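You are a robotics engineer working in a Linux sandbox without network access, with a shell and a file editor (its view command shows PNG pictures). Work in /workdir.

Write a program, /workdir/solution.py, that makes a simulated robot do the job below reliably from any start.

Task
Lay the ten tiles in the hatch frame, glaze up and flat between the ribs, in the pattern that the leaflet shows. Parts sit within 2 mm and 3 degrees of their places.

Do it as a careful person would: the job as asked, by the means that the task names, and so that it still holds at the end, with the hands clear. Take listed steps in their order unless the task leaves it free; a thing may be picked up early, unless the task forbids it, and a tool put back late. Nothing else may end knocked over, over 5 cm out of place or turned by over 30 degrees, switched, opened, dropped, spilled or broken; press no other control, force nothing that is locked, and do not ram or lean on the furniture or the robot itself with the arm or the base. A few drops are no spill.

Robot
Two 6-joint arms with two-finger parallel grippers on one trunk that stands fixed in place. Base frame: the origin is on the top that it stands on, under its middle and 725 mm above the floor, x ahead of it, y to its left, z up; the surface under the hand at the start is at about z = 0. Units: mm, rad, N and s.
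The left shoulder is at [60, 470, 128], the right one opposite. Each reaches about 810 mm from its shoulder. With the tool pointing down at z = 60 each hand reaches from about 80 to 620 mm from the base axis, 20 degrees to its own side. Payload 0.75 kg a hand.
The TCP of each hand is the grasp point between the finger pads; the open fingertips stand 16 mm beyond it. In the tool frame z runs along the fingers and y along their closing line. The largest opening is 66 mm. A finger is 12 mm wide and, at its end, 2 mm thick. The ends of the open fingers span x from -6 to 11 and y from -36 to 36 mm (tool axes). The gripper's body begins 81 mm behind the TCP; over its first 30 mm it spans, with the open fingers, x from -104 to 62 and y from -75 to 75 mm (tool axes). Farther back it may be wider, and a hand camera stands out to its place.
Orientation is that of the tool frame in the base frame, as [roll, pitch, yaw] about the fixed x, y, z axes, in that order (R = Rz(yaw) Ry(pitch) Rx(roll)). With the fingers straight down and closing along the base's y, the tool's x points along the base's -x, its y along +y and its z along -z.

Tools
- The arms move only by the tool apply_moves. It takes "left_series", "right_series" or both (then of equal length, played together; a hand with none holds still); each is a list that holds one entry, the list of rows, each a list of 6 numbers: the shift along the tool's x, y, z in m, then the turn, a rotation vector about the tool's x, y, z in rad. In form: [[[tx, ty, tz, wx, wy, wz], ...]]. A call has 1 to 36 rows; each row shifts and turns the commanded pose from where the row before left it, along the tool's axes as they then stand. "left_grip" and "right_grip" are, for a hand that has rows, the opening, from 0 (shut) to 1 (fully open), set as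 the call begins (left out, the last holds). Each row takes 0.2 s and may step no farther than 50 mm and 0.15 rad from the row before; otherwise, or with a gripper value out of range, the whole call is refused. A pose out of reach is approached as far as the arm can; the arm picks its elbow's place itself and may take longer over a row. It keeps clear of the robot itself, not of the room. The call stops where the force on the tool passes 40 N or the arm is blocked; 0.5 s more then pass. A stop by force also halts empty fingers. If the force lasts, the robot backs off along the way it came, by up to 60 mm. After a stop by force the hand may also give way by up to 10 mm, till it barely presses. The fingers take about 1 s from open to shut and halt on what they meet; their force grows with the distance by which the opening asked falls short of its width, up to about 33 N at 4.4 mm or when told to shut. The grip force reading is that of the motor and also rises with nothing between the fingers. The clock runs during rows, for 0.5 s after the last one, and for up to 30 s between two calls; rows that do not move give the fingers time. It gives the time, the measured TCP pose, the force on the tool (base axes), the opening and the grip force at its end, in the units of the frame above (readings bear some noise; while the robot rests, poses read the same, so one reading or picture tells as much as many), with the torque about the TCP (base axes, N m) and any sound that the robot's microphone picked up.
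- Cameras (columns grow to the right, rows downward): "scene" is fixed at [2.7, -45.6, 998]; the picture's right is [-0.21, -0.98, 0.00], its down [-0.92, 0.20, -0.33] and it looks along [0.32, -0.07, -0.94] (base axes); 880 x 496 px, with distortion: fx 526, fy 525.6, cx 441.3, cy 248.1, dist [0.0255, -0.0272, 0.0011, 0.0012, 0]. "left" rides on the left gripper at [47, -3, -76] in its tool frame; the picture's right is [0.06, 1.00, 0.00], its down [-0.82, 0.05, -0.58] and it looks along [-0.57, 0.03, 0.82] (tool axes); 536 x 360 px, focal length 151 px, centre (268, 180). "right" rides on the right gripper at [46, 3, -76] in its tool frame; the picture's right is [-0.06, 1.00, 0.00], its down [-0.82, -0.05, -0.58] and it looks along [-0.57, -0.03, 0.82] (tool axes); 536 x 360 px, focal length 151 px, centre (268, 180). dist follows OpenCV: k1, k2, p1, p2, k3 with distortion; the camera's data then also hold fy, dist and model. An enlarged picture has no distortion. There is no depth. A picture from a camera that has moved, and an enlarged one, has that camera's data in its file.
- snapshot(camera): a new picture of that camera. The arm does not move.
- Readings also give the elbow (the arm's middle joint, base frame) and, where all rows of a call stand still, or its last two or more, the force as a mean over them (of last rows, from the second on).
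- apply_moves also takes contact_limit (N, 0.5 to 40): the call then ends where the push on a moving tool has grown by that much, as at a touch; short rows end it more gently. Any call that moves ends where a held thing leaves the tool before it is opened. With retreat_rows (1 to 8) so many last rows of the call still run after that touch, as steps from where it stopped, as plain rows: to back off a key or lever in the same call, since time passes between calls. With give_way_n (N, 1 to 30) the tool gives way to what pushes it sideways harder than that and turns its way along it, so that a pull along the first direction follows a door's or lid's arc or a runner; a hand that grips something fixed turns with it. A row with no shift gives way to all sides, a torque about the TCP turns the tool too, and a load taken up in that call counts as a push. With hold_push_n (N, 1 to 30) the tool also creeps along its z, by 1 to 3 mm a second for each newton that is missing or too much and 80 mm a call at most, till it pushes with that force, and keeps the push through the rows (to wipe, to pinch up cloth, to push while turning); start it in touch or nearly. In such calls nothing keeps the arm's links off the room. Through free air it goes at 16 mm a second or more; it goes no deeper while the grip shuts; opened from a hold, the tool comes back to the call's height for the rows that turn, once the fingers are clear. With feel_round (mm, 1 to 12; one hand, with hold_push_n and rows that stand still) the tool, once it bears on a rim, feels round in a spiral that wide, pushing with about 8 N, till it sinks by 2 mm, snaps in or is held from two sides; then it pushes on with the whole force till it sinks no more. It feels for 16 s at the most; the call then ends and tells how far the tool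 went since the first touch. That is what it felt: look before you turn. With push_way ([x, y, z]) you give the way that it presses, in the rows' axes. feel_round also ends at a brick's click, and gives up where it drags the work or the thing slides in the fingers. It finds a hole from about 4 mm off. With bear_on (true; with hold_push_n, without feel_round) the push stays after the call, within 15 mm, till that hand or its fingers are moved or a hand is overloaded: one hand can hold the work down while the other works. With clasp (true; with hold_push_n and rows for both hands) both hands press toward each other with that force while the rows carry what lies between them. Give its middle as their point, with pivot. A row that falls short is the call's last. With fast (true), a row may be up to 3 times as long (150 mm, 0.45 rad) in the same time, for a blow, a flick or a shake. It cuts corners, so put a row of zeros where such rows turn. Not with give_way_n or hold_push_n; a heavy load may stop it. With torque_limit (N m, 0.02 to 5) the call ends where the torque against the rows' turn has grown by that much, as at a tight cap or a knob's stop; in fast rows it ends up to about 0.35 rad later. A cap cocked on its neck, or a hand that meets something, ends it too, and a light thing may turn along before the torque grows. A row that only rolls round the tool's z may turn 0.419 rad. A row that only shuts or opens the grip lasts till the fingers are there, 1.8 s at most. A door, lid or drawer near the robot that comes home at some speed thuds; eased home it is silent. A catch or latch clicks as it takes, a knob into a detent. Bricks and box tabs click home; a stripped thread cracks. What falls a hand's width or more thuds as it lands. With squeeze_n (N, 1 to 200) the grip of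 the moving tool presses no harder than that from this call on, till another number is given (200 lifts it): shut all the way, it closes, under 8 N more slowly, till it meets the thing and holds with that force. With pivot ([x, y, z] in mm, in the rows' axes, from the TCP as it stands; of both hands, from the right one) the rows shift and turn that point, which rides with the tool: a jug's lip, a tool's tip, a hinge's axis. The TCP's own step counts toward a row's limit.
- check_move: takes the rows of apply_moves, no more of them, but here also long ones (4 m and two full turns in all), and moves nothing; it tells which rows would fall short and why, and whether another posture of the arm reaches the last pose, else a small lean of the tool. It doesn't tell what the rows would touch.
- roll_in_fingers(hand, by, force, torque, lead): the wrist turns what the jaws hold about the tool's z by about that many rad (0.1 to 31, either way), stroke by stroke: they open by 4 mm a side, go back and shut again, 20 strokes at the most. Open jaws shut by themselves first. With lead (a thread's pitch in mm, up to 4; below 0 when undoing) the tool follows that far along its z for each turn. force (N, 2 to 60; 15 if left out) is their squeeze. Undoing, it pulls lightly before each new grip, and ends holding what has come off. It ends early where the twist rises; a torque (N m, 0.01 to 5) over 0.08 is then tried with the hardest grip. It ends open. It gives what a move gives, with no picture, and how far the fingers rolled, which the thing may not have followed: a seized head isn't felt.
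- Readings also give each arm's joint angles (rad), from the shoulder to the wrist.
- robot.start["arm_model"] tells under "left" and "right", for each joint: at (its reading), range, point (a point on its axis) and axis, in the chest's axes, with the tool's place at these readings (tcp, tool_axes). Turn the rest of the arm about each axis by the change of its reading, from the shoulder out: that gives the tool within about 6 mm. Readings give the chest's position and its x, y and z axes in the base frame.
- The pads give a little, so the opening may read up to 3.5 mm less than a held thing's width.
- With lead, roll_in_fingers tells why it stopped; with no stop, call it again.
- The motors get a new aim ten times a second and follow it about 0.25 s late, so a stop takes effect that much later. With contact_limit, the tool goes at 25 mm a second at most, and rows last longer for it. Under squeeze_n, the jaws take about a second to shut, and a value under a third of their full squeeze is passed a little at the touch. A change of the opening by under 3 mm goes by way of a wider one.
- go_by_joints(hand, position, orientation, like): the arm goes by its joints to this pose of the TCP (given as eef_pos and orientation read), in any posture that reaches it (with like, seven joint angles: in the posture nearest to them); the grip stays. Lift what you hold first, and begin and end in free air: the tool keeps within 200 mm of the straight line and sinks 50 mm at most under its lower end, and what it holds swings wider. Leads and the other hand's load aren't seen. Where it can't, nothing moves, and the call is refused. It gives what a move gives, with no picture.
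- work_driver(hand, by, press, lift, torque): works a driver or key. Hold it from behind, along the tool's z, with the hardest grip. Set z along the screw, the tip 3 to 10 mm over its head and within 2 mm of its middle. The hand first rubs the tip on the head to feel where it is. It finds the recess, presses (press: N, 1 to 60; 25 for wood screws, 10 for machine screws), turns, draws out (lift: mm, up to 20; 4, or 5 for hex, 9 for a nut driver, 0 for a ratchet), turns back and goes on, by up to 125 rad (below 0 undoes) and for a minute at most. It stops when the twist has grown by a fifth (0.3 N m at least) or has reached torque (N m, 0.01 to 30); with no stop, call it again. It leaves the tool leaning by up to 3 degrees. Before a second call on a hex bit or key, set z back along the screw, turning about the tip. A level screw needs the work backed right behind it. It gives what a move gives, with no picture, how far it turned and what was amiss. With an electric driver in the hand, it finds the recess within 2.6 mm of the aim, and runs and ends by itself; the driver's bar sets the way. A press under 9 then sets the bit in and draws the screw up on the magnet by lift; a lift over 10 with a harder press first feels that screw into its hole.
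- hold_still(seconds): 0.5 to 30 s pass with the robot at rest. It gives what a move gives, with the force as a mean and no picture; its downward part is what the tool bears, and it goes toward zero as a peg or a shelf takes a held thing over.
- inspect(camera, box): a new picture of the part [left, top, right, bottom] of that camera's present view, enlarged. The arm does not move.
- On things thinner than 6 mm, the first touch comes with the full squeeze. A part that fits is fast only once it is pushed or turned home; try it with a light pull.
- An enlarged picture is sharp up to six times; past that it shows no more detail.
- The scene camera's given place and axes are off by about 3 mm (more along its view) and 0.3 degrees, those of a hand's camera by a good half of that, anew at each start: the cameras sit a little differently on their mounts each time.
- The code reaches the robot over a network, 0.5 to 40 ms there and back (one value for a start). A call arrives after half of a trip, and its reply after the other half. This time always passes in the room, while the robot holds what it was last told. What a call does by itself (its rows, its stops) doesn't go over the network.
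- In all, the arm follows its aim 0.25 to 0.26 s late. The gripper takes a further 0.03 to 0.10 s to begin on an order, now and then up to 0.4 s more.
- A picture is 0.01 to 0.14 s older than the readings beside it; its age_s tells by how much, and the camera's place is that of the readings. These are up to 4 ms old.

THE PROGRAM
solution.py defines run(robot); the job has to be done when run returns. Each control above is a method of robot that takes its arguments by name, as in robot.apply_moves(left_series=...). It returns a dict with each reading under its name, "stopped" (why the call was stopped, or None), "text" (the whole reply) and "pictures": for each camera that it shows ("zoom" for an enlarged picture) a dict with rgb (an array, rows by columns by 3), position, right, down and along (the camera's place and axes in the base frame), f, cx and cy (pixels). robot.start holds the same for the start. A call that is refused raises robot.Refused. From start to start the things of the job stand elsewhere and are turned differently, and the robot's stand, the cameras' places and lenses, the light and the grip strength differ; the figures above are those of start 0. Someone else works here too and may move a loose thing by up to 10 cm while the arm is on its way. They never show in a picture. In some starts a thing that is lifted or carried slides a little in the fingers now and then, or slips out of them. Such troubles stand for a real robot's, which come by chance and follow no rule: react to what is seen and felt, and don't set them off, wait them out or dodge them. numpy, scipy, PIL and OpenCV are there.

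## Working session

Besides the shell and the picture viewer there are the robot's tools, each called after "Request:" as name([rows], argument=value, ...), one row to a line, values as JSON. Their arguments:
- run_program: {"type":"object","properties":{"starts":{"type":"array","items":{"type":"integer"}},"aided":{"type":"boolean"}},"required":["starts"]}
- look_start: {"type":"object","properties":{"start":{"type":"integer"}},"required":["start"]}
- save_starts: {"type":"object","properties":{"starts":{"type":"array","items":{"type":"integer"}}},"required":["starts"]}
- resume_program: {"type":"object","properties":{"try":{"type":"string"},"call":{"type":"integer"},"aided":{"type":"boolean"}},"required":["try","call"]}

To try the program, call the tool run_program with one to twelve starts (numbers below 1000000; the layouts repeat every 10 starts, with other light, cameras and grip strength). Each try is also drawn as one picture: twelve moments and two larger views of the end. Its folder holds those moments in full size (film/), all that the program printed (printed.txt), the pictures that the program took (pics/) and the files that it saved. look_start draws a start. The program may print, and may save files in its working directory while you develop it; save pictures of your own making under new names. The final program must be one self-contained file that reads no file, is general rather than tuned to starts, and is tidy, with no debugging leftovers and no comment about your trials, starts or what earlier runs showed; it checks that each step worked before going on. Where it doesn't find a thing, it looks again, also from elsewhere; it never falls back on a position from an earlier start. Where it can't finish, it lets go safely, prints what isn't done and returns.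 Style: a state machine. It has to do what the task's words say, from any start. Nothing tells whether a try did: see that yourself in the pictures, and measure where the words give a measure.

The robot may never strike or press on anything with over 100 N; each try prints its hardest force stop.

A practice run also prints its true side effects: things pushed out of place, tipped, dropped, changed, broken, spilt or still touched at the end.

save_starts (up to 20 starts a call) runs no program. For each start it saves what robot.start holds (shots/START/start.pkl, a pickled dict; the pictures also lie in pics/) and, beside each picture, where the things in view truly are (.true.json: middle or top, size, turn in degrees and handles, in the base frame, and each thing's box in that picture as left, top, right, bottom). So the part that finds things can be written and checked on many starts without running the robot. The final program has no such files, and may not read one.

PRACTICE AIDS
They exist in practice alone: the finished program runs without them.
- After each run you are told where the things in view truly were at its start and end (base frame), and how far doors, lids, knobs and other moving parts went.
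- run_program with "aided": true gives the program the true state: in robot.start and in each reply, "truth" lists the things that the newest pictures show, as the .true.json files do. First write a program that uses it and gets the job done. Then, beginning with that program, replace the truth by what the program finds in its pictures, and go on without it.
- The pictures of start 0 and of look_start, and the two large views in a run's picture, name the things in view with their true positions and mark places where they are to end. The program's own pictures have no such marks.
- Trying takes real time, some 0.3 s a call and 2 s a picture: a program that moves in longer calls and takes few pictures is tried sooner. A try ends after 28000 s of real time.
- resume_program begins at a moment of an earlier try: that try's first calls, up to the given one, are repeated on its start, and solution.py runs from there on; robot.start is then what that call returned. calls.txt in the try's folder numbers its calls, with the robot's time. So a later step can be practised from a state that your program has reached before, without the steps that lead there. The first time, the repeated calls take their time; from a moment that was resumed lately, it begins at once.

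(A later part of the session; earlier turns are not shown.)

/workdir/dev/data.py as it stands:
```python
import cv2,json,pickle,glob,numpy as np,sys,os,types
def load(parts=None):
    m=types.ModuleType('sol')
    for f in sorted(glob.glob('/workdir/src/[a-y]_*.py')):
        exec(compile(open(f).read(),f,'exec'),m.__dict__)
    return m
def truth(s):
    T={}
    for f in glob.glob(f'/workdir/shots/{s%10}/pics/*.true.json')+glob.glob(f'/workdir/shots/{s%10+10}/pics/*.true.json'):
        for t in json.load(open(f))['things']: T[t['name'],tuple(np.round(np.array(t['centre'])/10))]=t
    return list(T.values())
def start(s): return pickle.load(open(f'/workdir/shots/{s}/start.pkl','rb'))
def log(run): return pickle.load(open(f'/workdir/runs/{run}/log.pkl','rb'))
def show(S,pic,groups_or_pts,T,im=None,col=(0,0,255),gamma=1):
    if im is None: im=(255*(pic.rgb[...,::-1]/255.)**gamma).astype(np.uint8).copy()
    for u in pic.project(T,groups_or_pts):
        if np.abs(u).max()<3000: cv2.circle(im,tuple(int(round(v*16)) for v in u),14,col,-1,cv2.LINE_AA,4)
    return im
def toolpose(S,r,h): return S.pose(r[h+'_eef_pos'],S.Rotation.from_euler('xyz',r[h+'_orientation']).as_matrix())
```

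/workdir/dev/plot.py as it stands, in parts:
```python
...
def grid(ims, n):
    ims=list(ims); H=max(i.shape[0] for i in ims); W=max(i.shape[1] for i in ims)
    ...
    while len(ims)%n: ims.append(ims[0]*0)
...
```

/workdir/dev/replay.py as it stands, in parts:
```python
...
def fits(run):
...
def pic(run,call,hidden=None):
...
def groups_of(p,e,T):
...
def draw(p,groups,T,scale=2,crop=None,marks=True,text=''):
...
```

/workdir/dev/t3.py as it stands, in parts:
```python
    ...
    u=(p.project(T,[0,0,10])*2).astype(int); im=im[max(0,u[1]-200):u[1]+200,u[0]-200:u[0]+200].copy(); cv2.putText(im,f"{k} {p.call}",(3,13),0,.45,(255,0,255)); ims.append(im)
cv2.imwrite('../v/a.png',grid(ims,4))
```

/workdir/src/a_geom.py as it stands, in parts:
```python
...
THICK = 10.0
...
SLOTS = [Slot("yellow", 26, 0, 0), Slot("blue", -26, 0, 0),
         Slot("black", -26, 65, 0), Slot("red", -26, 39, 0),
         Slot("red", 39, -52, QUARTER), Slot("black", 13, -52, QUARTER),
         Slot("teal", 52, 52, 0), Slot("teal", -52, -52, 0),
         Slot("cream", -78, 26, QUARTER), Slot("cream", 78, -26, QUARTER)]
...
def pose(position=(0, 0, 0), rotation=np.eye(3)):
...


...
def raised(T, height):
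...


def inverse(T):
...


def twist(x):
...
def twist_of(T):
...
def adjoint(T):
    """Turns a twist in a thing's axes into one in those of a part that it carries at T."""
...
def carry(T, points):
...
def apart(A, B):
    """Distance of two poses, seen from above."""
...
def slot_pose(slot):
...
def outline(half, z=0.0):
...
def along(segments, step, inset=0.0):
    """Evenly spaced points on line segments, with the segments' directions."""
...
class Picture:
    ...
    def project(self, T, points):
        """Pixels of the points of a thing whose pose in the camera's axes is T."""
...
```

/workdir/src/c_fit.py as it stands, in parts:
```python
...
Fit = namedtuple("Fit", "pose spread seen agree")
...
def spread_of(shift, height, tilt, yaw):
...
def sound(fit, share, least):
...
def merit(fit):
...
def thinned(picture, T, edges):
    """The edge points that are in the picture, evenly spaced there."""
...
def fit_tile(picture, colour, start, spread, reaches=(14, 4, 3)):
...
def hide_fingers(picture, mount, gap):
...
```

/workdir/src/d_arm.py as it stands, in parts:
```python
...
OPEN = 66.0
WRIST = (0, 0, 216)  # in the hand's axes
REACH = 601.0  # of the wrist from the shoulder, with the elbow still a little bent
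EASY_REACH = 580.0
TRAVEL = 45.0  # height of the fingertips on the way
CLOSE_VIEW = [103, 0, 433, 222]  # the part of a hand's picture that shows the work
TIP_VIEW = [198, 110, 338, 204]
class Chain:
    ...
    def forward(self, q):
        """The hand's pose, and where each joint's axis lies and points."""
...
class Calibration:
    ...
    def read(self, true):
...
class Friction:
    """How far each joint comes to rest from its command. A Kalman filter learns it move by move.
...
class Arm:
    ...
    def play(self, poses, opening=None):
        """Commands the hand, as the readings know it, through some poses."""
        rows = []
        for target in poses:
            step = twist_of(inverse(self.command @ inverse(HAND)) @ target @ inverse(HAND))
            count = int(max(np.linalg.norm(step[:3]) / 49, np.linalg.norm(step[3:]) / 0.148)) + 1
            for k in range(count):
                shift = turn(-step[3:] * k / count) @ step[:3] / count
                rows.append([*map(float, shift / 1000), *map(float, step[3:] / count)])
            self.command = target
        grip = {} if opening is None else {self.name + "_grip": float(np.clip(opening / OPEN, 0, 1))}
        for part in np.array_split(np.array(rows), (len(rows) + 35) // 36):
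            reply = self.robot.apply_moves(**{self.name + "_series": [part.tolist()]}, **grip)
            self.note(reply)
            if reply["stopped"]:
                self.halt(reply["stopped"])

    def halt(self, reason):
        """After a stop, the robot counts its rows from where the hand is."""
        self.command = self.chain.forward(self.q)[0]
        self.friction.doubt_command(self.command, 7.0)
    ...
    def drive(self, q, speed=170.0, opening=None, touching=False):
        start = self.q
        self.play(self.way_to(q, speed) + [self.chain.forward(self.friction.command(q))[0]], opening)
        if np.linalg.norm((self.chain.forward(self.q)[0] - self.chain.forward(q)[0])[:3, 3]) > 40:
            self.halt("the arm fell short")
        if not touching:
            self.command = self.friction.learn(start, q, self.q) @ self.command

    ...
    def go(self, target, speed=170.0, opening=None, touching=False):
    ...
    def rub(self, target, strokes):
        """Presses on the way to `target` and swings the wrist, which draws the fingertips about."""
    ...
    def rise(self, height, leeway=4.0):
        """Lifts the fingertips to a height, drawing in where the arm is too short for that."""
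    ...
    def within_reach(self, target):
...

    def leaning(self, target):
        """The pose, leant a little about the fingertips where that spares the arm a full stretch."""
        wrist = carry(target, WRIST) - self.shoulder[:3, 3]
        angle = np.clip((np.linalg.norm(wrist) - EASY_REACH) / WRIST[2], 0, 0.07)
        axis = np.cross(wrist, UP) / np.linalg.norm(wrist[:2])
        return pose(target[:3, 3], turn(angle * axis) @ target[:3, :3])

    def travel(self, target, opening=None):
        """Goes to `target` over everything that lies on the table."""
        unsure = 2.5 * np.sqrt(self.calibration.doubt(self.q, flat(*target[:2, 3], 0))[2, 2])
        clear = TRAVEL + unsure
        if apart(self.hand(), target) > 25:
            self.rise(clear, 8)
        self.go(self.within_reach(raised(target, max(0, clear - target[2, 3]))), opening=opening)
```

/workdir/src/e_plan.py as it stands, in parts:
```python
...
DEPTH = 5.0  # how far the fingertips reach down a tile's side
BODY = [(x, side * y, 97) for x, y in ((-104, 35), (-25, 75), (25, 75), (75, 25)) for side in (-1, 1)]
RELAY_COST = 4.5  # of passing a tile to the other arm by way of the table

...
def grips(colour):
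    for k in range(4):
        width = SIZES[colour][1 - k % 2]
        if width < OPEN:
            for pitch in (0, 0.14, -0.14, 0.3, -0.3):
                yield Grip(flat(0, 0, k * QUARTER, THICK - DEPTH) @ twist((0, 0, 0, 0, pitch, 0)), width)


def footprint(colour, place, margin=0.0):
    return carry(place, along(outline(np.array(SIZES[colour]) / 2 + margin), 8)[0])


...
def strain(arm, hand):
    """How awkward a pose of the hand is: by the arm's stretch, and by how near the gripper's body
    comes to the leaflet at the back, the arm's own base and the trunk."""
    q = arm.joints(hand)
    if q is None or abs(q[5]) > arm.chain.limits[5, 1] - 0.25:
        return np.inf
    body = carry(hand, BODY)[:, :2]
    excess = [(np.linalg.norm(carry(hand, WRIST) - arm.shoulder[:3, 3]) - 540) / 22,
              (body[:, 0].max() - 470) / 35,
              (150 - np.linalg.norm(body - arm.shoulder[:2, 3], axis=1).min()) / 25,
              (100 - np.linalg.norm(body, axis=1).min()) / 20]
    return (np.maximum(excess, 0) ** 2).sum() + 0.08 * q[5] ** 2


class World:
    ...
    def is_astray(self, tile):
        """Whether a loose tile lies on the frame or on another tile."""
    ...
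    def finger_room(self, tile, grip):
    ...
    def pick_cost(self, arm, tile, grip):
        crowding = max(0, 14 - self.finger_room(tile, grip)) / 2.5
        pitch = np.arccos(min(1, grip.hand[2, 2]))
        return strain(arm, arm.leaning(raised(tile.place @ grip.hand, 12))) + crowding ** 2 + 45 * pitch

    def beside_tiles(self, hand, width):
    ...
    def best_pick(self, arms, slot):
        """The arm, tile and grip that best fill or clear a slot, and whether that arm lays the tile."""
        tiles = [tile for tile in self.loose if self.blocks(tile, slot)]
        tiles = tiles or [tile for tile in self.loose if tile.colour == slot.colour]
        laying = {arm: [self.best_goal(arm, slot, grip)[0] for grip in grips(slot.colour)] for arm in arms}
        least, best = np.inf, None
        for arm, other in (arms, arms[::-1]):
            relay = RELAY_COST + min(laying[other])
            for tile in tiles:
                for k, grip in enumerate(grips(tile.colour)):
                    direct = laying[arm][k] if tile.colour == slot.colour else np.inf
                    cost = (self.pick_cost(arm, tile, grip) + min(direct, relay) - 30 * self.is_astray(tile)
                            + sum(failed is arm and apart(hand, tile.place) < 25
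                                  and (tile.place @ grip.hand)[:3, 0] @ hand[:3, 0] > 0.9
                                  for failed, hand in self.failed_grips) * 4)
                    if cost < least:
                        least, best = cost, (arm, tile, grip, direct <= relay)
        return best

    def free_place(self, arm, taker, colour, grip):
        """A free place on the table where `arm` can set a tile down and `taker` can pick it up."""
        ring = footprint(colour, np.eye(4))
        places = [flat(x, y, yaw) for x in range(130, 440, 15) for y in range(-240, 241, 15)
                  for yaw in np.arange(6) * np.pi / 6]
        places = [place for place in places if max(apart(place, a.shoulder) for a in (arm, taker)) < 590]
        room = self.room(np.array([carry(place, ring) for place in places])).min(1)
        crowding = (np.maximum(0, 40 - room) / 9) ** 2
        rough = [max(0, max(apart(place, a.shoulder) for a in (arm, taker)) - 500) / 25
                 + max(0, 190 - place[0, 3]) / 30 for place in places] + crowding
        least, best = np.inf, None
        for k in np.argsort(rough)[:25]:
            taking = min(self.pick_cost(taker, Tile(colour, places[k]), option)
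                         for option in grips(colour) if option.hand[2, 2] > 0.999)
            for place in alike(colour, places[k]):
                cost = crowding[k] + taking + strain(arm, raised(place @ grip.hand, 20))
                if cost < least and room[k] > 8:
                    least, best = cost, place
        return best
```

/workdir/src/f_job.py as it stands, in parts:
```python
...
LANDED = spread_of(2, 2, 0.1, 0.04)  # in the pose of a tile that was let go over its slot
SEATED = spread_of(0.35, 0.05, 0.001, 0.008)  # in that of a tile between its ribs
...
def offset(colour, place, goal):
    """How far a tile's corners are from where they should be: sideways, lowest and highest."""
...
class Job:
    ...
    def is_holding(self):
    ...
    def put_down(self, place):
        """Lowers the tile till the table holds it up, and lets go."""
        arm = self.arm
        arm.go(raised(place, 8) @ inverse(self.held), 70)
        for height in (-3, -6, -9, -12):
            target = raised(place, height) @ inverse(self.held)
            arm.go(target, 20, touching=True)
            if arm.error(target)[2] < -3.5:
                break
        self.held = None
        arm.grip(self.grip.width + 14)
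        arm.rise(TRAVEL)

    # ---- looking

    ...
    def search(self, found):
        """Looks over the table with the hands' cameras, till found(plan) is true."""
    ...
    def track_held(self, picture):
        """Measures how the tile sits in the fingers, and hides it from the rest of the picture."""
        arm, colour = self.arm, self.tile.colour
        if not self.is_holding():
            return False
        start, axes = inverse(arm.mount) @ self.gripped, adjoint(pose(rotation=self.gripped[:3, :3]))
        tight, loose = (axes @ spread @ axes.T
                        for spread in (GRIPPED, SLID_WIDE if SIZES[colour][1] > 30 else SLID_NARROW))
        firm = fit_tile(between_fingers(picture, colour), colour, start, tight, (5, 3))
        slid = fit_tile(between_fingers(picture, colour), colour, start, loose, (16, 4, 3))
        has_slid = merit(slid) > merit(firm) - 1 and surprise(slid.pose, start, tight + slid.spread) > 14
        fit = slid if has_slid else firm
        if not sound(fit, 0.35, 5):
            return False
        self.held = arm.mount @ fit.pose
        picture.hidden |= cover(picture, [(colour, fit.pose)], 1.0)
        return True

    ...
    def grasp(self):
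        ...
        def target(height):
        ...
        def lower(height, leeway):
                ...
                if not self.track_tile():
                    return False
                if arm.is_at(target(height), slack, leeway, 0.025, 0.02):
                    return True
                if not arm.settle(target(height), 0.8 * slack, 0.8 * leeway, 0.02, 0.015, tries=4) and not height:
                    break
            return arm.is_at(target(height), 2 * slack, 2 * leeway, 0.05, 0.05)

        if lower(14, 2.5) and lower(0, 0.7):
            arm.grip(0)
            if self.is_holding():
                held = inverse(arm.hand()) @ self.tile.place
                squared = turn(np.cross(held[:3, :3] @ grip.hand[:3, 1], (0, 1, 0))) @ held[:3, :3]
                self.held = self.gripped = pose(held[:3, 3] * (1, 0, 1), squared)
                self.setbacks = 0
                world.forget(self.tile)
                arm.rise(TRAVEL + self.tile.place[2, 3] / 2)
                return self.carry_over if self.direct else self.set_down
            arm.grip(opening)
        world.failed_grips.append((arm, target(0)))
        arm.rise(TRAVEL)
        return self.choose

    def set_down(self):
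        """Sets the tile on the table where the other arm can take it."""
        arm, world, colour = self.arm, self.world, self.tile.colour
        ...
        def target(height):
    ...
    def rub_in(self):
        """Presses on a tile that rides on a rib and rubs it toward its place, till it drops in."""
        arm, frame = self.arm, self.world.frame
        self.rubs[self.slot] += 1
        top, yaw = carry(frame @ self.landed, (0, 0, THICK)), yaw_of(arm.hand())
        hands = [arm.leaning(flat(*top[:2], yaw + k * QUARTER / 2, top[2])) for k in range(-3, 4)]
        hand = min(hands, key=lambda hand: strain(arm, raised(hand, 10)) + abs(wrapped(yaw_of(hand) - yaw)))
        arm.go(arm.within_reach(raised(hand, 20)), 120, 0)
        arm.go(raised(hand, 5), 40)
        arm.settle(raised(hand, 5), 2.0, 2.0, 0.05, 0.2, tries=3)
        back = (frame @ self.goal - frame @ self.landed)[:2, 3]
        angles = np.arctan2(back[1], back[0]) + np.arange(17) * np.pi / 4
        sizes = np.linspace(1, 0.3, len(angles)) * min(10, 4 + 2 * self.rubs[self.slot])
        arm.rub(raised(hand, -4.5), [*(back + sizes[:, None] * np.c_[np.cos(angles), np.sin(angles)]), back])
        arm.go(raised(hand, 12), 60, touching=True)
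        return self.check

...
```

```bash
cd /workdir && python3 - <<'EOF'
def sub(path, old, new):
    s=open(path).read(); assert s.count(old)==1,(path,old[:60],s.count(old)); open(path,'w').write(s.replace(old,new))
D='src/d_arm.py'; E='src/e_plan.py'; F='src/f_job.py'
sub(D,'''EASY_REACH = 580.0
''','''EASY_REACH = 580.0
NEAREST = 195.0  # to its own base that a hand travels
''')
sub(D,'''            if reply["stopped"]:
                self.halt(reply["stopped"])

    def halt(self, reason):
        """After a stop, the robot counts its rows from where the hand is."""
''','''            if reply["stopped"] or "out of reach" in reply["text"]:
                self.halt(reply["stopped"] or "a pose was out of reach")

    def halt(self, reason):
        """After a move that was cut short, the robot counts its rows from where the hand is."""
''')
sub(D,'''        if np.linalg.norm((self.chain.forward(self.q)[0] - self.chain.forward(q)[0])[:3, 3]) > 40:
            self.halt("the arm fell short")
''','''        if np.linalg.norm((self.chain.forward(self.q)[0] - self.chain.forward(q)[0])[:3, 3]) > 28:
            self.friction = Friction(self.chain)
            self.halt("the hand ended far from its aim")
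''')
sub(D,'''    def leaning(self, target):''','''    def off_base(self, target):
        outward = np.r_[target[:2, 3] - self.shoulder[:2, 3], 0]
        return pose(outward * max(0, NEAREST / np.linalg.norm(outward) - 1)) @ target

    def leaning(self, target):''')
sub(D,'''            self.rise(clear, 8)
        self.go(self.within_reach(raised(target, max(0, clear - target[2, 3]))), opening=opening)
''','''            self.rise(clear, 8)
        if apart(self.hand(), self.shoulder) < NEAREST - 10:
            self.go(self.off_base(self.hand()), 120)
        self.go(self.off_base(self.within_reach(raised(target, max(0, clear - target[2, 3])))), opening=opening)
''')
sub(E,'''BODY = [(x, side * y, 97) for x, y in ((-104, 35), (-25, 75), (25, 75), (75, 25)) for side in (-1, 1)]
''','''# In the hand's axes: the gripper's outline, and the points that must keep BASE_RADIUS from the arm's base.
BODY = [(x, side * y, 97) for x, y in ((-104, 35), (-25, 75), (25, 75), (75, 25)) for side in (-1, 1)]
BULK = [(20, 75, 97), (20, -75, 97), (-28, 75, 97), (-28, -75, 97), (38, 0, 140), (-57, 0, 140)]
BASE_RADIUS = 120.0
''')
sub(E,'''(0, 0.14, -0.14, 0.3, -0.3)''','''(0, 0.14, -0.14, 0.3, -0.3, 0.45, -0.45)''')
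sub(E,'''    body = carry(hand, BODY)[:, :2]
    excess = [(np.linalg.norm(carry(hand, WRIST) - arm.shoulder[:3, 3]) - 540) / 22,
''','''    body, bulk = carry(hand, BODY)[:, :2], carry(arm.chain.forward(q)[0], BULK)[:, :2]
    excess = [(np.linalg.norm(carry(hand, WRIST) - arm.shoulder[:3, 3]) - 540) / 22,
              (BASE_RADIUS + 6 - np.linalg.norm(bulk - arm.shoulder[:2, 3], axis=1).min()) / 2,
''')
sub(E,'''        crowding = max(0, 14 - self.finger_room(tile, grip)) / 2.5
        pitch = np.arccos(min(1, grip.hand[2, 2]))
        return strain(arm, arm.leaning(raised(tile.place @ grip.hand, 12))) + crowding ** 2 + 45 * pitch
''','''        hand, crowding = tile.place @ grip.hand, max(0, 14 - self.finger_room(tile, grip)) / 2.5
        failures = sum(failed is arm and apart(tried, hand) < 25 and tried[:3, 0] @ hand[:3, 0] > 0.97
                       for failed, tried in self.failed_grips)
        return strain(arm, arm.leaning(raised(hand, 12))) + crowding ** 2 + 45 * pitch_of(grip) + 6 * failures
''')
sub(E,'''def footprint(''','''def pitch_of(grip):
    return np.arccos(min(1, grip.hand[2, 2]))


def footprint(''')
sub(E,'''                    direct = laying[arm][k] if tile.colour == slot.colour else np.inf
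                    cost = (self.pick_cost(arm, tile, grip) + min(direct, relay) - 30 * self.is_astray(tile)
                            + sum(failed is arm and apart(hand, tile.place) < 25
                                  and (tile.place @ grip.hand)[:3, 0] @ hand[:3, 0] > 0.9
                                  for failed, hand in self.failed_grips) * 4)
''','''                    direct = laying[arm][k] if tile.colour == slot.colour and pitch_of(grip) < 0.2 else np.inf
                    cost = self.pick_cost(arm, tile, grip) + min(direct, relay) - 30 * self.is_astray(tile)
''')
sub(E,'''        least, best = np.inf, None
        for arm, other in (arms, arms[::-1]):
            relay = RELAY_COST + min(laying[other])
            for tile in tiles:
                for k, grip in enumerate(grips(tile.colour)):
                    direct = laying[arm][k] if tile.colour == slot.colour and pitch_of(grip) < 0.2 else np.inf
                    cost = self.pick_cost(arm, tile, grip) + min(direct, relay) - 30 * self.is_astray(tile)
                    if cost < least:
                        least, best = cost, (arm, tile, grip, direct <= relay)
''','''        least, best, relay = np.inf, None, RELAY_COST + min(map(min, laying.values()))
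        for arm, tile in product(arms, tiles):
            for k, grip in enumerate(grips(tile.colour)):
                direct = laying[arm][k] if tile.colour == slot.colour and pitch_of(grip) < 0.2 else np.inf
                cost = self.pick_cost(arm, tile, grip) + min(direct, relay) - 30 * self.is_astray(tile)
                if cost < least:
                    least, best = cost, (arm, tile, grip, direct <= relay)
''')
sub(E,'''RELAY_COST = 4.5  # of passing a tile to the other arm by way of the table''','''RELAY_COST = 4.5  # of setting a tile down for a new grip or for the other arm''')
sub(E,'''if option.hand[2, 2] > 0.999)''','''if pitch_of(option) < 0.1)''')
sub(F,'''        if lower(14, 2.5) and lower(0, 0.7):
            arm.grip(0)
            if self.is_holding():
''','''        world.failed_grips.append((arm, target(0)))
        if lower(14, 2.5) and lower(0, 0.7):
            arm.grip(0)
            if self.is_holding():
                world.failed_grips.pop()
''')
sub(F,'''        world.failed_grips.append((arm, target(0)))
        arm.rise(TRAVEL)
        return self.choose
''','''        arm.rise(TRAVEL)
        return self.choose
''')
sub(F,'''min(10, 4 + 2 * self.rubs[self.slot])
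        arm.rub(raised(hand, -4.5), [*(back + sizes[:, None] * np.c_[np.cos(angles), np.sin(angles)]), back])
''','''min(9, 4.5 + 1.5 * self.rubs[self.slot])
        depth = min(4.5, 3 + top[2] - carry(frame @ self.goal, (0, 0, THICK))[2])
        arm.rub(raised(hand, -depth), [*(back + sizes[:, None] * np.c_[np.cos(angles), np.sin(angles)]), back])
''')
EOF
cd dev; python3 t_plan.py
```

```text
0 9s yelL r365 c0 via[160.  30.] | yelR r510 c0 >r340 c0 | bluR r151 c13 p8 >r379 c0 | blaR r321 c0 >r423 c0 | redL r366 c0 via[190.  45.] | redR r531 c0 >r405 c0 | redL r475 c0 via[175.  30.] | redR r513 c0 >r296 c0 | blaR r339 c0 >r317 c1 | teaR r501 c0 >r362 c1 | teaL r601 c19 via[190.  15.] | teaR r502 c0 >r372 c1 | creR r230 c0 >r437 c1 | creR r409 c5 >r285 c1
1 8s yelL r442 c0 via[295.  45.] | yelR r566 c3 >r377 c0 | bluR r261 c0 >r423 c0 | blaR r224 c0 >r455 c0 | redL r315 c0 via[295.  30.] | redR r553 c1 >r442 c0 | redL r522 c0 via[295.  30.] | redR r553 c1 >r342 c0 | blaR r312 c0 >r366 c1 | teaR r552 c1 >r384 c1 | teaL r570 c19 p8 >r568 c2 | creR r247 c0 >r481 c1 | creR r356 c0 >r319 c1
2 8s yelL r401 c0 via[175. -15.] | yelR r469 c0 >r413 c0 | bluR r263 c0 >r461 c0 | blaR r269 c0 >r489 c0 | redR r591 c4 >r477 c0 | redL r280 c0 via[175. -15.] | redR r469 c0 >r382 c0 | blaR r389 c1 >r407 c1 | teaR r560 c2 >r416 c2 | teaL r489 c3 >r557 c3 | creR r257 c0 >r519 c1 | creR r360 c1 >r355 c1
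3 8s yelL r445 c0 via[160. -45.] | yelR r437 c0 >r345 c0 | bluR r248 c0 >r395 c0 | blaR r335 c0 >r417 c0 | redR r582 c3 >r407 c0 | redL r382 c0 via[175. -30.] | redR r455 c0 >r320 c0 | blaR r466 c5 >r346 c1 | teaR r541 c0 >r341 c2 | teaL r510 c5 via[175.  15.] | teaR r498 c0 >r410 c1 | creR r349 c0 >r452 c1 | creR r157 c12 >r288 c1
4 9s yelL r201 c1 >r498 c0 | bluR r391 c0 via[160.  60.] | bluL r422 c0 >r480 c0 | blaR r254 c0 via[160.  45.] | blaL r437 c0 >r543 c2 | redL r283 c0 >r518 c1 | redL r446 c7 >r455 c1 | blaR r561 c9 via[160.  60.] | blaL r422 c0 >r445 c1 | teaL r249 c0 >r556 c3 | teaL r419 c6 >r423 c1 | creL r511 c1 >r494 c3 | creR r428 c1 >r547 c2
5 11s yelL r404 c0 via[175.  15.] | yelR r498 c0 >r347 c0 | bluR r155 c16 p17 via[190. -15.] | bluR r473 c0 >r389 c0 | blaR r240 c0 >r429 c0 | redL r313 c0 via[190.   0.] | redR r488 c0 >r412 c0 | redL r565 c6 via[190.   0.] | redR r488 c0 >r306 c0 | blaR r443 c8 >r328 c1 | teaR r570 c3 >r364 c1 | teaL r462 c2 via[190.  15.] | teaR r502 c0 >r386 c1 | creR r247 c0 >r447 c1 | creR r411 c4 >r290 c1
6 10s yelL r306 c0 >r497 c0 | bluR r381 c0 via[160.  30.] | bluL r451 c0 >r460 c0 | blaR r489 c0 via[160.  30.] | blaL r451 c0 >r510 c0 | redL r243 c0 >r490 c0 | redL r377 c0 >r474 c0 | blaR r417 c3 via[160.  30.] | blaL r451 c0 >r453 c1 | teaL r234 c0 >r552 c2 | teaL r449 c8 >r405 c1 | creR r414 c0 via[160.   0.] | creL r481 c0 >r448 c1 | creR r549 c11 >r517 c1
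7 9s yelL r334 c0 via[160.   0.] | yelR r481 c0 >r451 c0 | bluR r224 c0 >r493 c0 | blaR r298 c0 >r532 c0 | redL r249 c0 via[175. -30.] | redR r455 c0 >r516 c0 | redL r431 c0 via[175. -30.] | redR r455 c0 >r411 c0 | blaR r457 c3 >r433 c1 | teaL r378 c0 via[160.   0.] | teaR r481 c0 >r465 c1 | teaL r467 c6 >r530 c2 | creR r313 c0 >r551 c2 | creR r396 c3 >r394 c1
8 7s yelL r461 c1 via[190. -45.] | yelR r445 c0 >r411 c0 | bluR r209 c0 >r454 c0 | blaR r313 c0 >r491 c1 | redL r348 c0 via[175. -30.] | redR r455 c0 >r476 c0 | redL r601 c10 via[175. -30.] | redR r455 c0 >r372 c0 | blaR r349 c0 >r395 c1 | teaR r545 c1 >r423 c1 | teaL r568 c18 via[190.   0.] | teaR r488 c0 >r454 c1 | creR r433 c7 LEAF27 >r512 c1 | creR r173 c15 p17 via[190. -15.] | creR r473 c0 >r353 c1
9 8s yelL r316 c0 via[175. -45.] | yelR r440 c0 >r421 c0 | bluR r218 c0 >r463 c0 | blaR r268 c0 >r502 c0 | redL r402 c0 via[175. -45.] | redR r440 c0 >r486 c0 | redL r428 c0 via[175. -45.] | redR r440 c0 >r380 c0 | blaR r373 c1 LEAF33 >r403 c1 | teaR r530 c1 >r435 c1 | teaL r478 c3 via[175.   0.] | teaR r484 c0 >r460 c1 | creR r340 c0 >r521 c1 | creR r380 c1 >r364 c1
```

```bash
cd /workdir/dev && cat > t_view.py <<'EOF'
from replay import *
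import re
RUNS=[r for r in sorted(os.listdir('../runs')) if r[:3] in os.environ.get('R','011').split(',')]
def checks(run):
    L=open(f'/workdir/runs/{run}/log.txt').read().split('\n'); out=[]; F=fits(run)
    for l,l2 in zip(L,L[1:]):
        m=re.match(r' *(\d+) +\d+ +verdict (\d) (\S+) (\S+) (\S+)',l)
        if m:
            call=int(m[1]); cs=sorted({e['call'] for e in F if e['state']=='check' and call-4<e['call']<=call})[-2:]
            t=re.search(r'tilt (\d+) z \[(-?\d+).0, (\d+)',l2); ok=None if not t else t.groups()==('0','8','18')
            out.append(dict(run=run,call=call,n=int(m[2]),off=float(m[3]),low=float(m[4]),high=float(m[5]),ok=ok,views=[[e for e in F if e['call']==c] for c in cs]))
            out[-1]['slot']=SLOTS[out[-1]['views'][0][0]['slot']]
    return out
if __name__=='__main__':
  for run in RUNS:
    for c in checks(run):
        if c['n']<2 or c['high']>1.8 or c['off']>1.6: print(run[-2:],c['call'],c['slot'].colour,c['slot'].x,c['ok'],c['n'],c['off'],c['low'],c['high'],' | '.join(' '.join('%s%.0f/%.0f'%(e['name'][4],e['fit'][3],e['fit'][2]) for e in v) for v in c['views']))
EOF
python3 t_view.py
```

```text
21 350 black -26 True 1 1.1 1.0 2.3 f100/112 t24/32 | f52/53 t22/42
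21 370 black 13 True 1 1.2 1.8 5.5 f56/56 t33/42 | f101/115 t19/35
21 390 cream -78 True 1 0.3 -0.3 0.6 f82/99 t60/60 | f17/24 f17/24 f9/28 f18/34 f17/34
25 398 black 13 True 2 1.3 1.9 2.0 f84/95 t28/32 | f177/189 t33/42
25 407 black 13 True 2 0.6 0.6 2.0 f87/94 t21/32 | f186/196 t39/43
25 416 black 13 True 2 0.4 0.6 1.9 f89/97 t27/32 | f186/197 t37/43
25 441 teal 52 True 2 0.7 -0.2 4.3 f34/38 t72/74 | f60/72 t53/55
25 541 cream 78 True 1 1.0 -0.7 0.8 f15/20 f15/20 f14/36 f14/35 f14/36 | f66/93 t91/91
25 587 black 13 True 2 2.1 -2.3 2.8 f40/41 t28/36 | f61/74 t22/33
25 596 black 13 True 1 1.0 -0.8 2.8 f49/50 t23/37 | f60/75 t17/33
25 609 teal -52 True 1 0.8 -1.9 0.0 f15/16 f15/17 f15/16 f15/16 f15/17 | f38/38 t54/54
25 615 cream -78 True 1 2.4 -7.2 3.6 f66/114 f66/113 f79/118 f79/118 f81/119 t51/52 | f11/16 f11/15 f20/26 f19/27 f16/26
25 718 teal -52 True 2 1.7 -1.9 0.5 f38/61 t76/76 | f45/50 t55/56
26 187 black 13 True 1 0.3 -0.4 3.2 f170/203 t24/29 | f37/39 t23/41
26 200 black 13 True 2 0.7 1.6 1.9 f195/218 t32/43 | f74/80 t28/33
26 282 teal -52 True 1 0.2 -1.4 1.4 f14/19 f14/19 f19/44 f21/44 f21/44 | f143/162 t71/72
29 250 black 13 True 2 1.4 -0.1 2.3 f82/87 t21/32 | f185/192 t36/41
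29 259 black 13 True 2 0.9 0.5 1.9 f82/87 t22/32 | f189/198 t37/42
29 451 black 13 True 1 2.3 1.4 5.2 f57/57 t36/41 | f104/124 t17/35
29 490 black 13 True 2 0.6 0.3 2.5 f61/68 t24/32 | f107/126 t32/41
29 499 black 13 True 2 0.7 -0.1 1.9 f60/67 t21/31 | f103/120 t38/42
33 195 red 39 False 2 2.5 -0.5 3.9 f45/45 t36/36 | f175/185 t27/30
33 238 black 13 True 2 0.6 1.1 2.5 f77/84 t21/32 | f187/196 t36/43
33 275 teal 52 False 2 2.3 -1.0 5.3 f34/41 t98/98 | f69/70 t52/66
33 354 teal -52 True 1 0.9 -1.3 0.7 f21/36 f20/30 f18/32 f20/48 f12/33 | f141/162 t94/94
33 365 teal -52 True 1 1.3 -1.3 0.7 f20/38 f19/36 f21/36 f17/33 f21/48 | f148/172 t93/92
33 397 cream -78 True 1 2.5 -1.2 1.1 f17/26 f17/22 f12/30 f17/29 f10/48 | f58/76 t52/59
33 435 cream 78 True 1 1.0 -0.7 0.0 f17/23 f17/23 f16/24 f15/40 f15/40 | f75/104 t93/93
33 482 black 13 True 2 0.5 0.9 3.1 f56/66 t24/31 | f112/125 t34/43
```

```bash
cd /workdir/dev && cat > t.py <<'EOF'
from t_view import *
ims=[]
for r,call in [('21',390),('25',541),('25',609),('25',615),('33',354),('33',397)]:
    c=[c for c in checks('011_start'+r) if c['call']==call][0]
    for v in c['views']:
        if any(e['name']=='fit_tile' for e in v): continue
        e=v[0]; p=pic(c['run'],e['call'],e['hidden']); T=e['fit'][0]
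        ims.append(draw(p,groups_of(p,e,T),T,1.2,None,True,f"{r} {e['call']} {c['slot'].colour} {e['fit'][3]:.0f}/{e['fit'][2]:.0f}"))
cv2.imwrite('../v/a.png',grid(ims,2))
ims=[]
for r,call in [('21',370),('25',407),('25',587),('26',187),('29',451),('33',482)]:
    c=[c for c in checks('011_start'+r) if c['call']==call][0]
    for v in c['views']:
        e=v[-1]; p=pic(c['run'],e['call'],e['hidden']); T=v[0]['fit'][0]@slot_pose(c['slot'])
        im=draw(p,[],T,3,None,False)
        for u in (p.project(T,along(outline((24.5,11.5),10),5)[0])+.5)*3-.5: cv2.circle(im,tuple(int(round(v*16)) for v in u),16,(255,255,0),-1,cv2.LINE_AA,4)
        for g in groups_of(p,e,e['fit'][0]):
            g=thinned(p,e['fit'][0],g)
            for u in (p.project(e['fit'][0],g.points)+.5)*3-.5: cv2.circle(im,tuple(int(round(v*16)) for v in u),16,(0,0,255),-1,cv2.LINE_AA,4)
        u=(p.project(T,[0,0,10])*3).astype(int); u=np.clip(u,200,np.array(im.shape[1::-1])-200); im=im[u[1]-170:u[1]+170,u[0]-200:u[0]+200].copy(); im=(255*(im/255)**.7).astype(np.uint8); cv2.putText(im,f"{r} {e['call']}",(3,13),0,.45,(255,0,255)); ims.append(im)
cv2.imwrite('../v/b.png',grid(ims,4))
EOF
python3 t.py
```

```text
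(no output)
```

View /workdir/v/a.png

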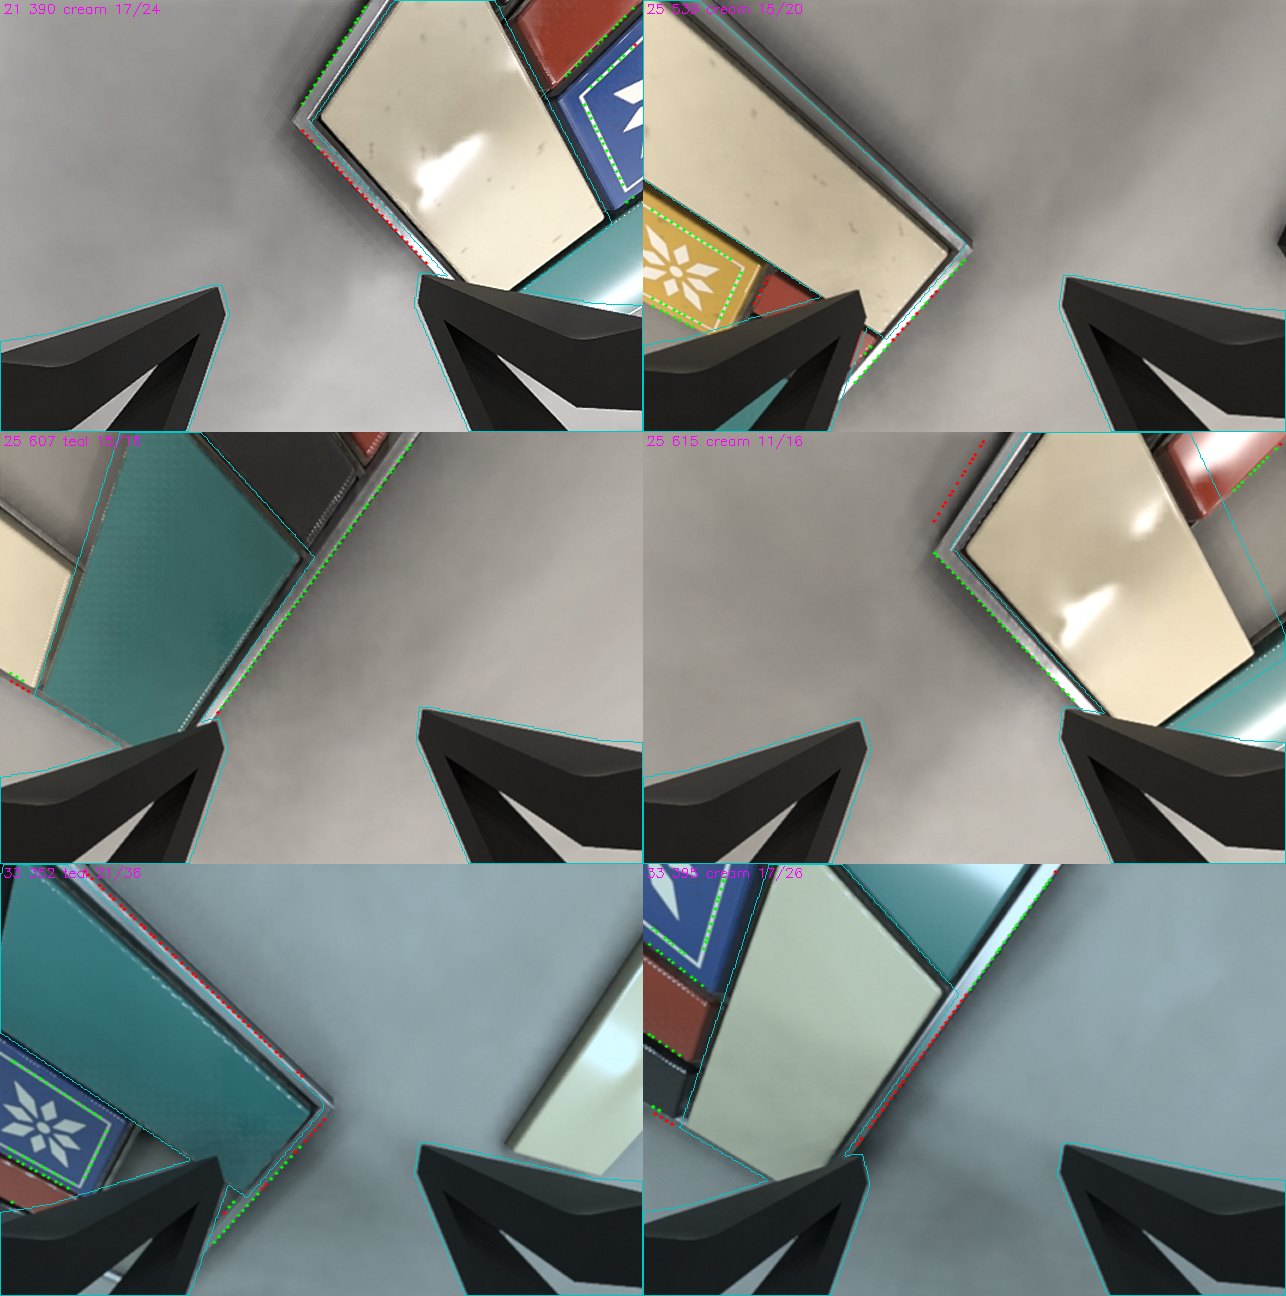

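View /workdir/v/b.png

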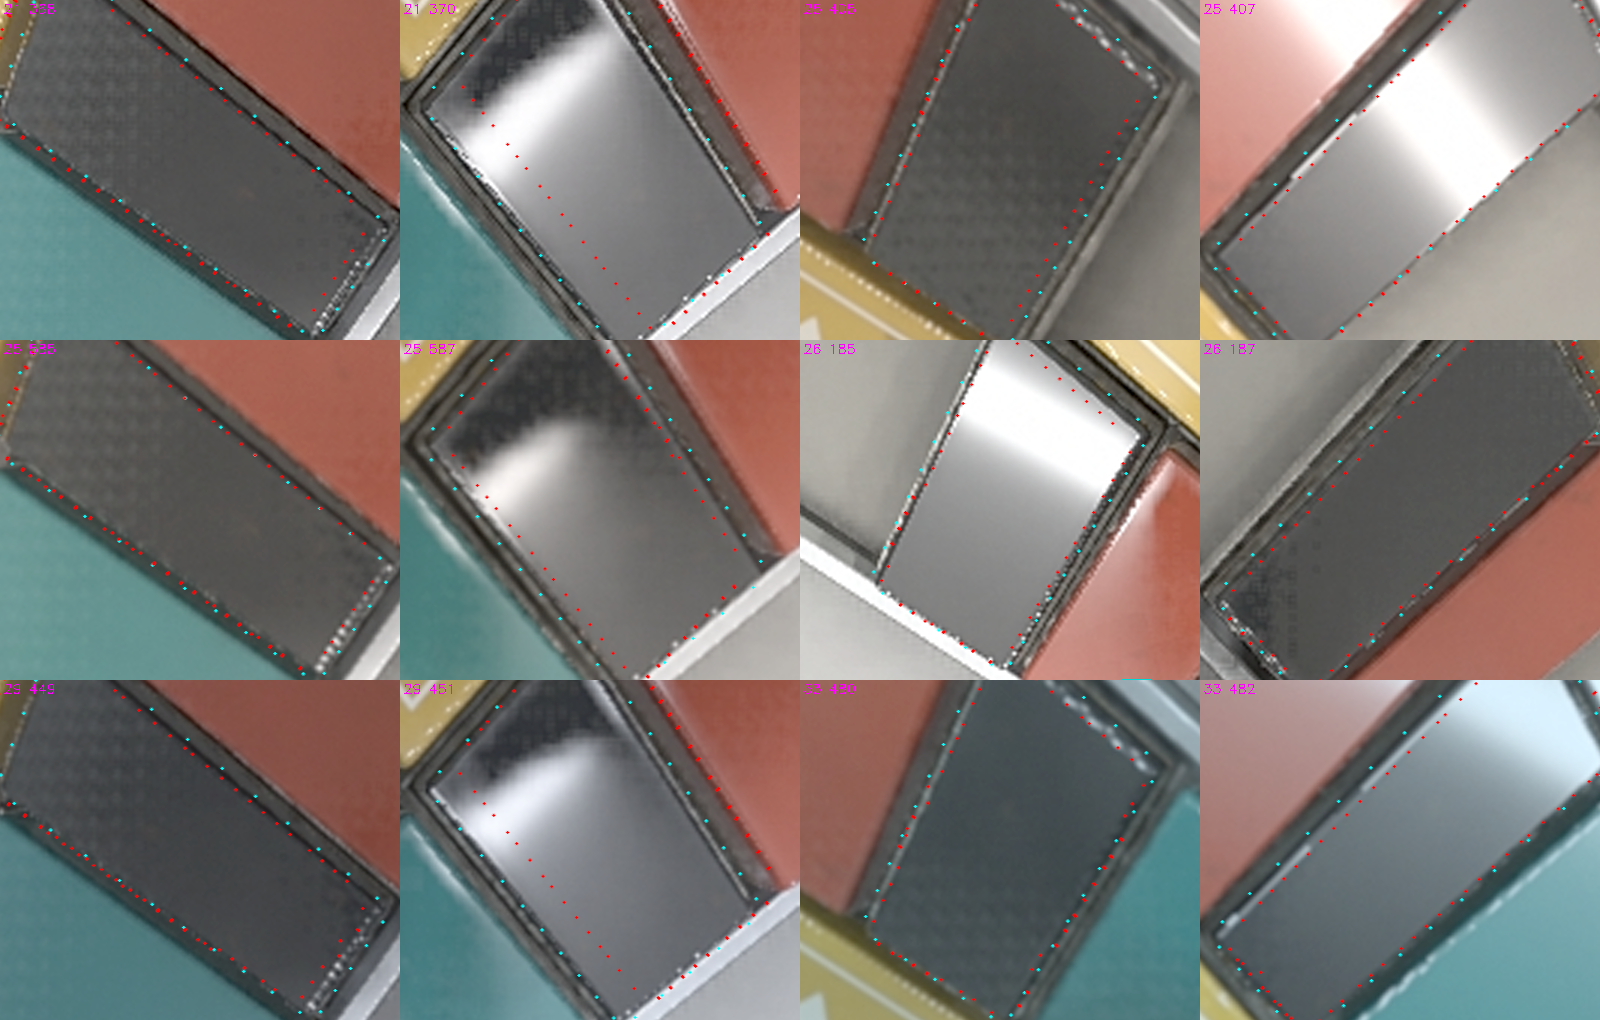

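```bash
cd /workdir/dev && cat > t_check2.py <<'EOF'
from t_view import *
import t_check, time
def cases():
    C=[]
    for run in RUNS:
        for c in checks(run): C.append((run,c['call'],c['slot'],c['ok'],[[e for e in v if e['name']=='fit_frame'] for v in c['views']]))
    for run in ['010_start10','010_start11','010_start14','010_start16']:
        for call,col,tilt,z,views in t_check.checks(run): C.append((run,call,SLOTS[views[0][0]['slot']],(tilt,z)==(0,18),views))
    out=[]
    for run,call,slot,ok,views in C:
        V=[]
        for v in views:
            f=Fit(*v[0]['fit'])
            if not sound(f,.6,18): f=max((Fit(*e['fit']) for e in v),key=merit)
            if sound(f,.6,18): V.append((v[0]['call'],v[0]['mount'],f))
        if len(V)==2 and (slot.colour=='black' or not ok or len(out)%3==0): out.append((run,call,slot,ok,V))
        elif len(V)==2: out.append(None)
    return [o for o in out if o]
def seq(col,goal,V,prior):
    place,spread,n,m=goal,prior,0,0
    for p,f in V:
        both=spread+4*adjoint(place)@f.spread@adjoint(place).T+spread_of(.15,.15,.002,.002); fit=fit_tile(p,col,f.pose@place,both); m+=merit(fit)
        if sound(fit,.56,10):
            gain=spread@np.linalg.inv(both); place=place@twist(gain@twist_of(inverse(f.pose@place)@fit.pose)); spread=spread-gain@(both-fit.spread)@gain.T; n+=1
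    return (n,*offset(col,place,goal),m)
if __name__=='__main__':
    R=[]; t0=time.time()
    for run,call,slot,ok,V in cases():
        P=[]
        for c,mount,f in V: p=pic(run,c); hide_fingers(p,mount,OPEN); P.append((p,f))
        g=slot_pose(slot); a=seq(slot.colour,g,P,LANDED); b=seq(slot.colour,g,P[::-1],LANDED); s=seq(slot.colour,g,P,SEATED)
        R.append((run,call,slot.colour,slot.x,ok,a,b,s))
    pickle.dump(R,open('../v/chk.pkl','wb')); print(len(R),time.time()-t0)
    for r in R:
        if not r[4] or r[2]=='black' and (r[5][0]<2 or r[5][3]>1.9): print(r[0][2:3],r[0][-2:],*r[1:5],np.array(r[5]),np.array(r[6]),'seated merit %.0f'%r[7][4],r[7][0])
EOF
python3 t_check2.py
```

```text
149 55.10937166213989
1 21 350 black -26 True [1.  1.1 1.  2.3 1.2] [2.  2.3 0.8 2.  9. ] seated merit 7 2
1 21 370 black 13 True [1.  1.2 1.8 5.5 5.1] [2.  0.7 0.9 1.7 8.5] seated merit 5 2
1 25 398 black 13 True [ 2.   1.2  1.8  2.2 16.6] [1.  1.1 1.3 3.2 7.2] seated merit 13 2
1 25 407 black 13 True [ 2.   0.6  0.5  2.2 16.1] [ 1.   0.7  2.8  3.9 11.8] seated merit 11 2
1 25 416 black 13 True [ 2.   0.4  0.6  1.9 20.2] [ 2.   0.6 -0.1  2.3 17.8] seated merit 17 2
1 25 587 black 13 True [ 2.   2.1 -2.3  2.8  8.9] [ 2.   1.3 -1.1 -0.4 14.5] seated merit 7 2
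1 25 596 black 13 True [ 1.   1.  -0.8  2.8 -1.7] [ 1.   0.9 -2.7  2.3  2.2] seated merit -6 0
1 26 200 black 13 True [ 2.   0.7  1.6  1.9 16.6] [ 2.   1.1 -0.1  1.3 13.1] seated merit 13 2
1 29 250 black 13 True [ 2.   1.4 -0.1  2.3 13. ] [ 2.   1.5 -0.2  2.5 12.8] seated merit 11 2
1 29 451 black 13 True [1.  2.3 1.4 5.2 8.1] [2.  1.8 3.  5.5 6.6] seated merit -1 1
1 29 490 black 13 True [ 2.   0.6  0.3  2.5 12. ] [ 2.   1.6 -0.8  2.3  8.2] seated merit 8 1
1 33 195 red 39 False [ 2.   2.5 -0.5  3.9 23.1] [ 2.   2.4 -0.5  3.7 26.3] seated merit -1 1
1 33 238 black 13 True [ 2.   0.6  1.1  2.5 13.7] [ 2.   0.9  0.5  2.8 13.8] seated merit 11 2
1 33 275 teal 52 False [ 2.   2.3 -1.   5.3 51.8] [ 2.   1.9 -1.5  5.3 64.3] seated merit 28 2
1 33 482 black 13 True [ 2.   0.5  0.9  3.1 12.6] [ 2.   0.5  1.6  2.4 12.1] seated merit 12 2
0 10 343 red -26 False [ 2.   1.8 -1.   3.5 22.4] [ 2.   1.8 -0.8  3.1 22.2] seated merit 3 1
0 10 396 red 39 False [ 2.   7.2 -2.7  9.6 10.3] [ 2.   6.9 -2.8  8.9 11.7] seated merit -26 0
0 10 605 teal -52 False [ 2.   2.2 -1.   4.9 49.6] [ 2.   2.3 -0.9  5.  43.4] seated merit 34 2
0 11 357 black -26 False [ 2.   1.2  0.8  4.  17.4] [ 2.   2.4 -0.9  3.4 20.2] seated merit 5 2
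0 11 474 red 39 False [ 2.   1.4 -0.5  2.5 21.5] [ 2.   1.5 -0.2  2.1 24.4] seated merit 15 2
0 11 771 cream 78 False [ 2.   1.6 -0.2  2.6 56.7] [ 2.   1.6 -0.2  2.6 56.7] seated merit 51 2
0 14 319 red 39 False [ 2.   1.2  0.2  1.9 22.8] [ 2.   1.1 -0.2  2.3 22.8] seated merit 14 2
0 14 387 black 13 False [2.  1.6 0.3 9.4 0.4] [ 1.   2.5 -2.1  6.6 -1.9] seated merit -16 0
0 14 396 black 13 False [ 1.   1.  -0.9  3.  -3.1] [ 2.   2.6 -3.9  8.9  0.5] seated merit -13 0
0 14 406 black 13 False [ 1.   1.2 -0.8  3.3 -7. ] [ 1.   1.2 -0.8  3.3 -2.5] seated merit -14 0
0 14 416 black 13 False [ 1.   1.4 -0.7  1.6 -4.6] [ 1.   1.4 -0.7  1.6 -2.9] seated merit -11 0
0 14 426 black 13 True [ 1.   2.8 -2.7  1.2 -1.9] [ 1.   2.8 -2.7  1.2 -8.8] seated merit -14 1
0 14 569 teal -52 False [ 2.   1.7 -0.8  2.1 60.8] [ 2.   1.8 -1.   2.4 52.6] seated merit 51 2
0 14 637 cream -78 False [ 2.   0.8 -0.7  3.7 60.8] [ 2.   0.8 -0.7  3.7 60.8] seated merit 36 2
0 16 280 black 13 True [ 2.   0.8 -0.2  1.9 10.3] [ 2.   0.4  0.6  1.2 12.9] seated merit 4 2
0 16 304 black 13 True [1.  0.7 0.8 3.4 6.1] [ 2.   0.6  0.3  0.4 17.3] seated merit 12 2
0 16 534 cream -78 False [ 2.   1.6 -0.7  4.5 57.4] [ 2.   1.6 -0.7  4.4 57.5] seated merit 45 2
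0 16 543 cream -78 False [ 2.   0.4 -0.6  3.3 57.5] [ 2.   0.4 -0.7  3.3 57.8] seated merit 45 2
```

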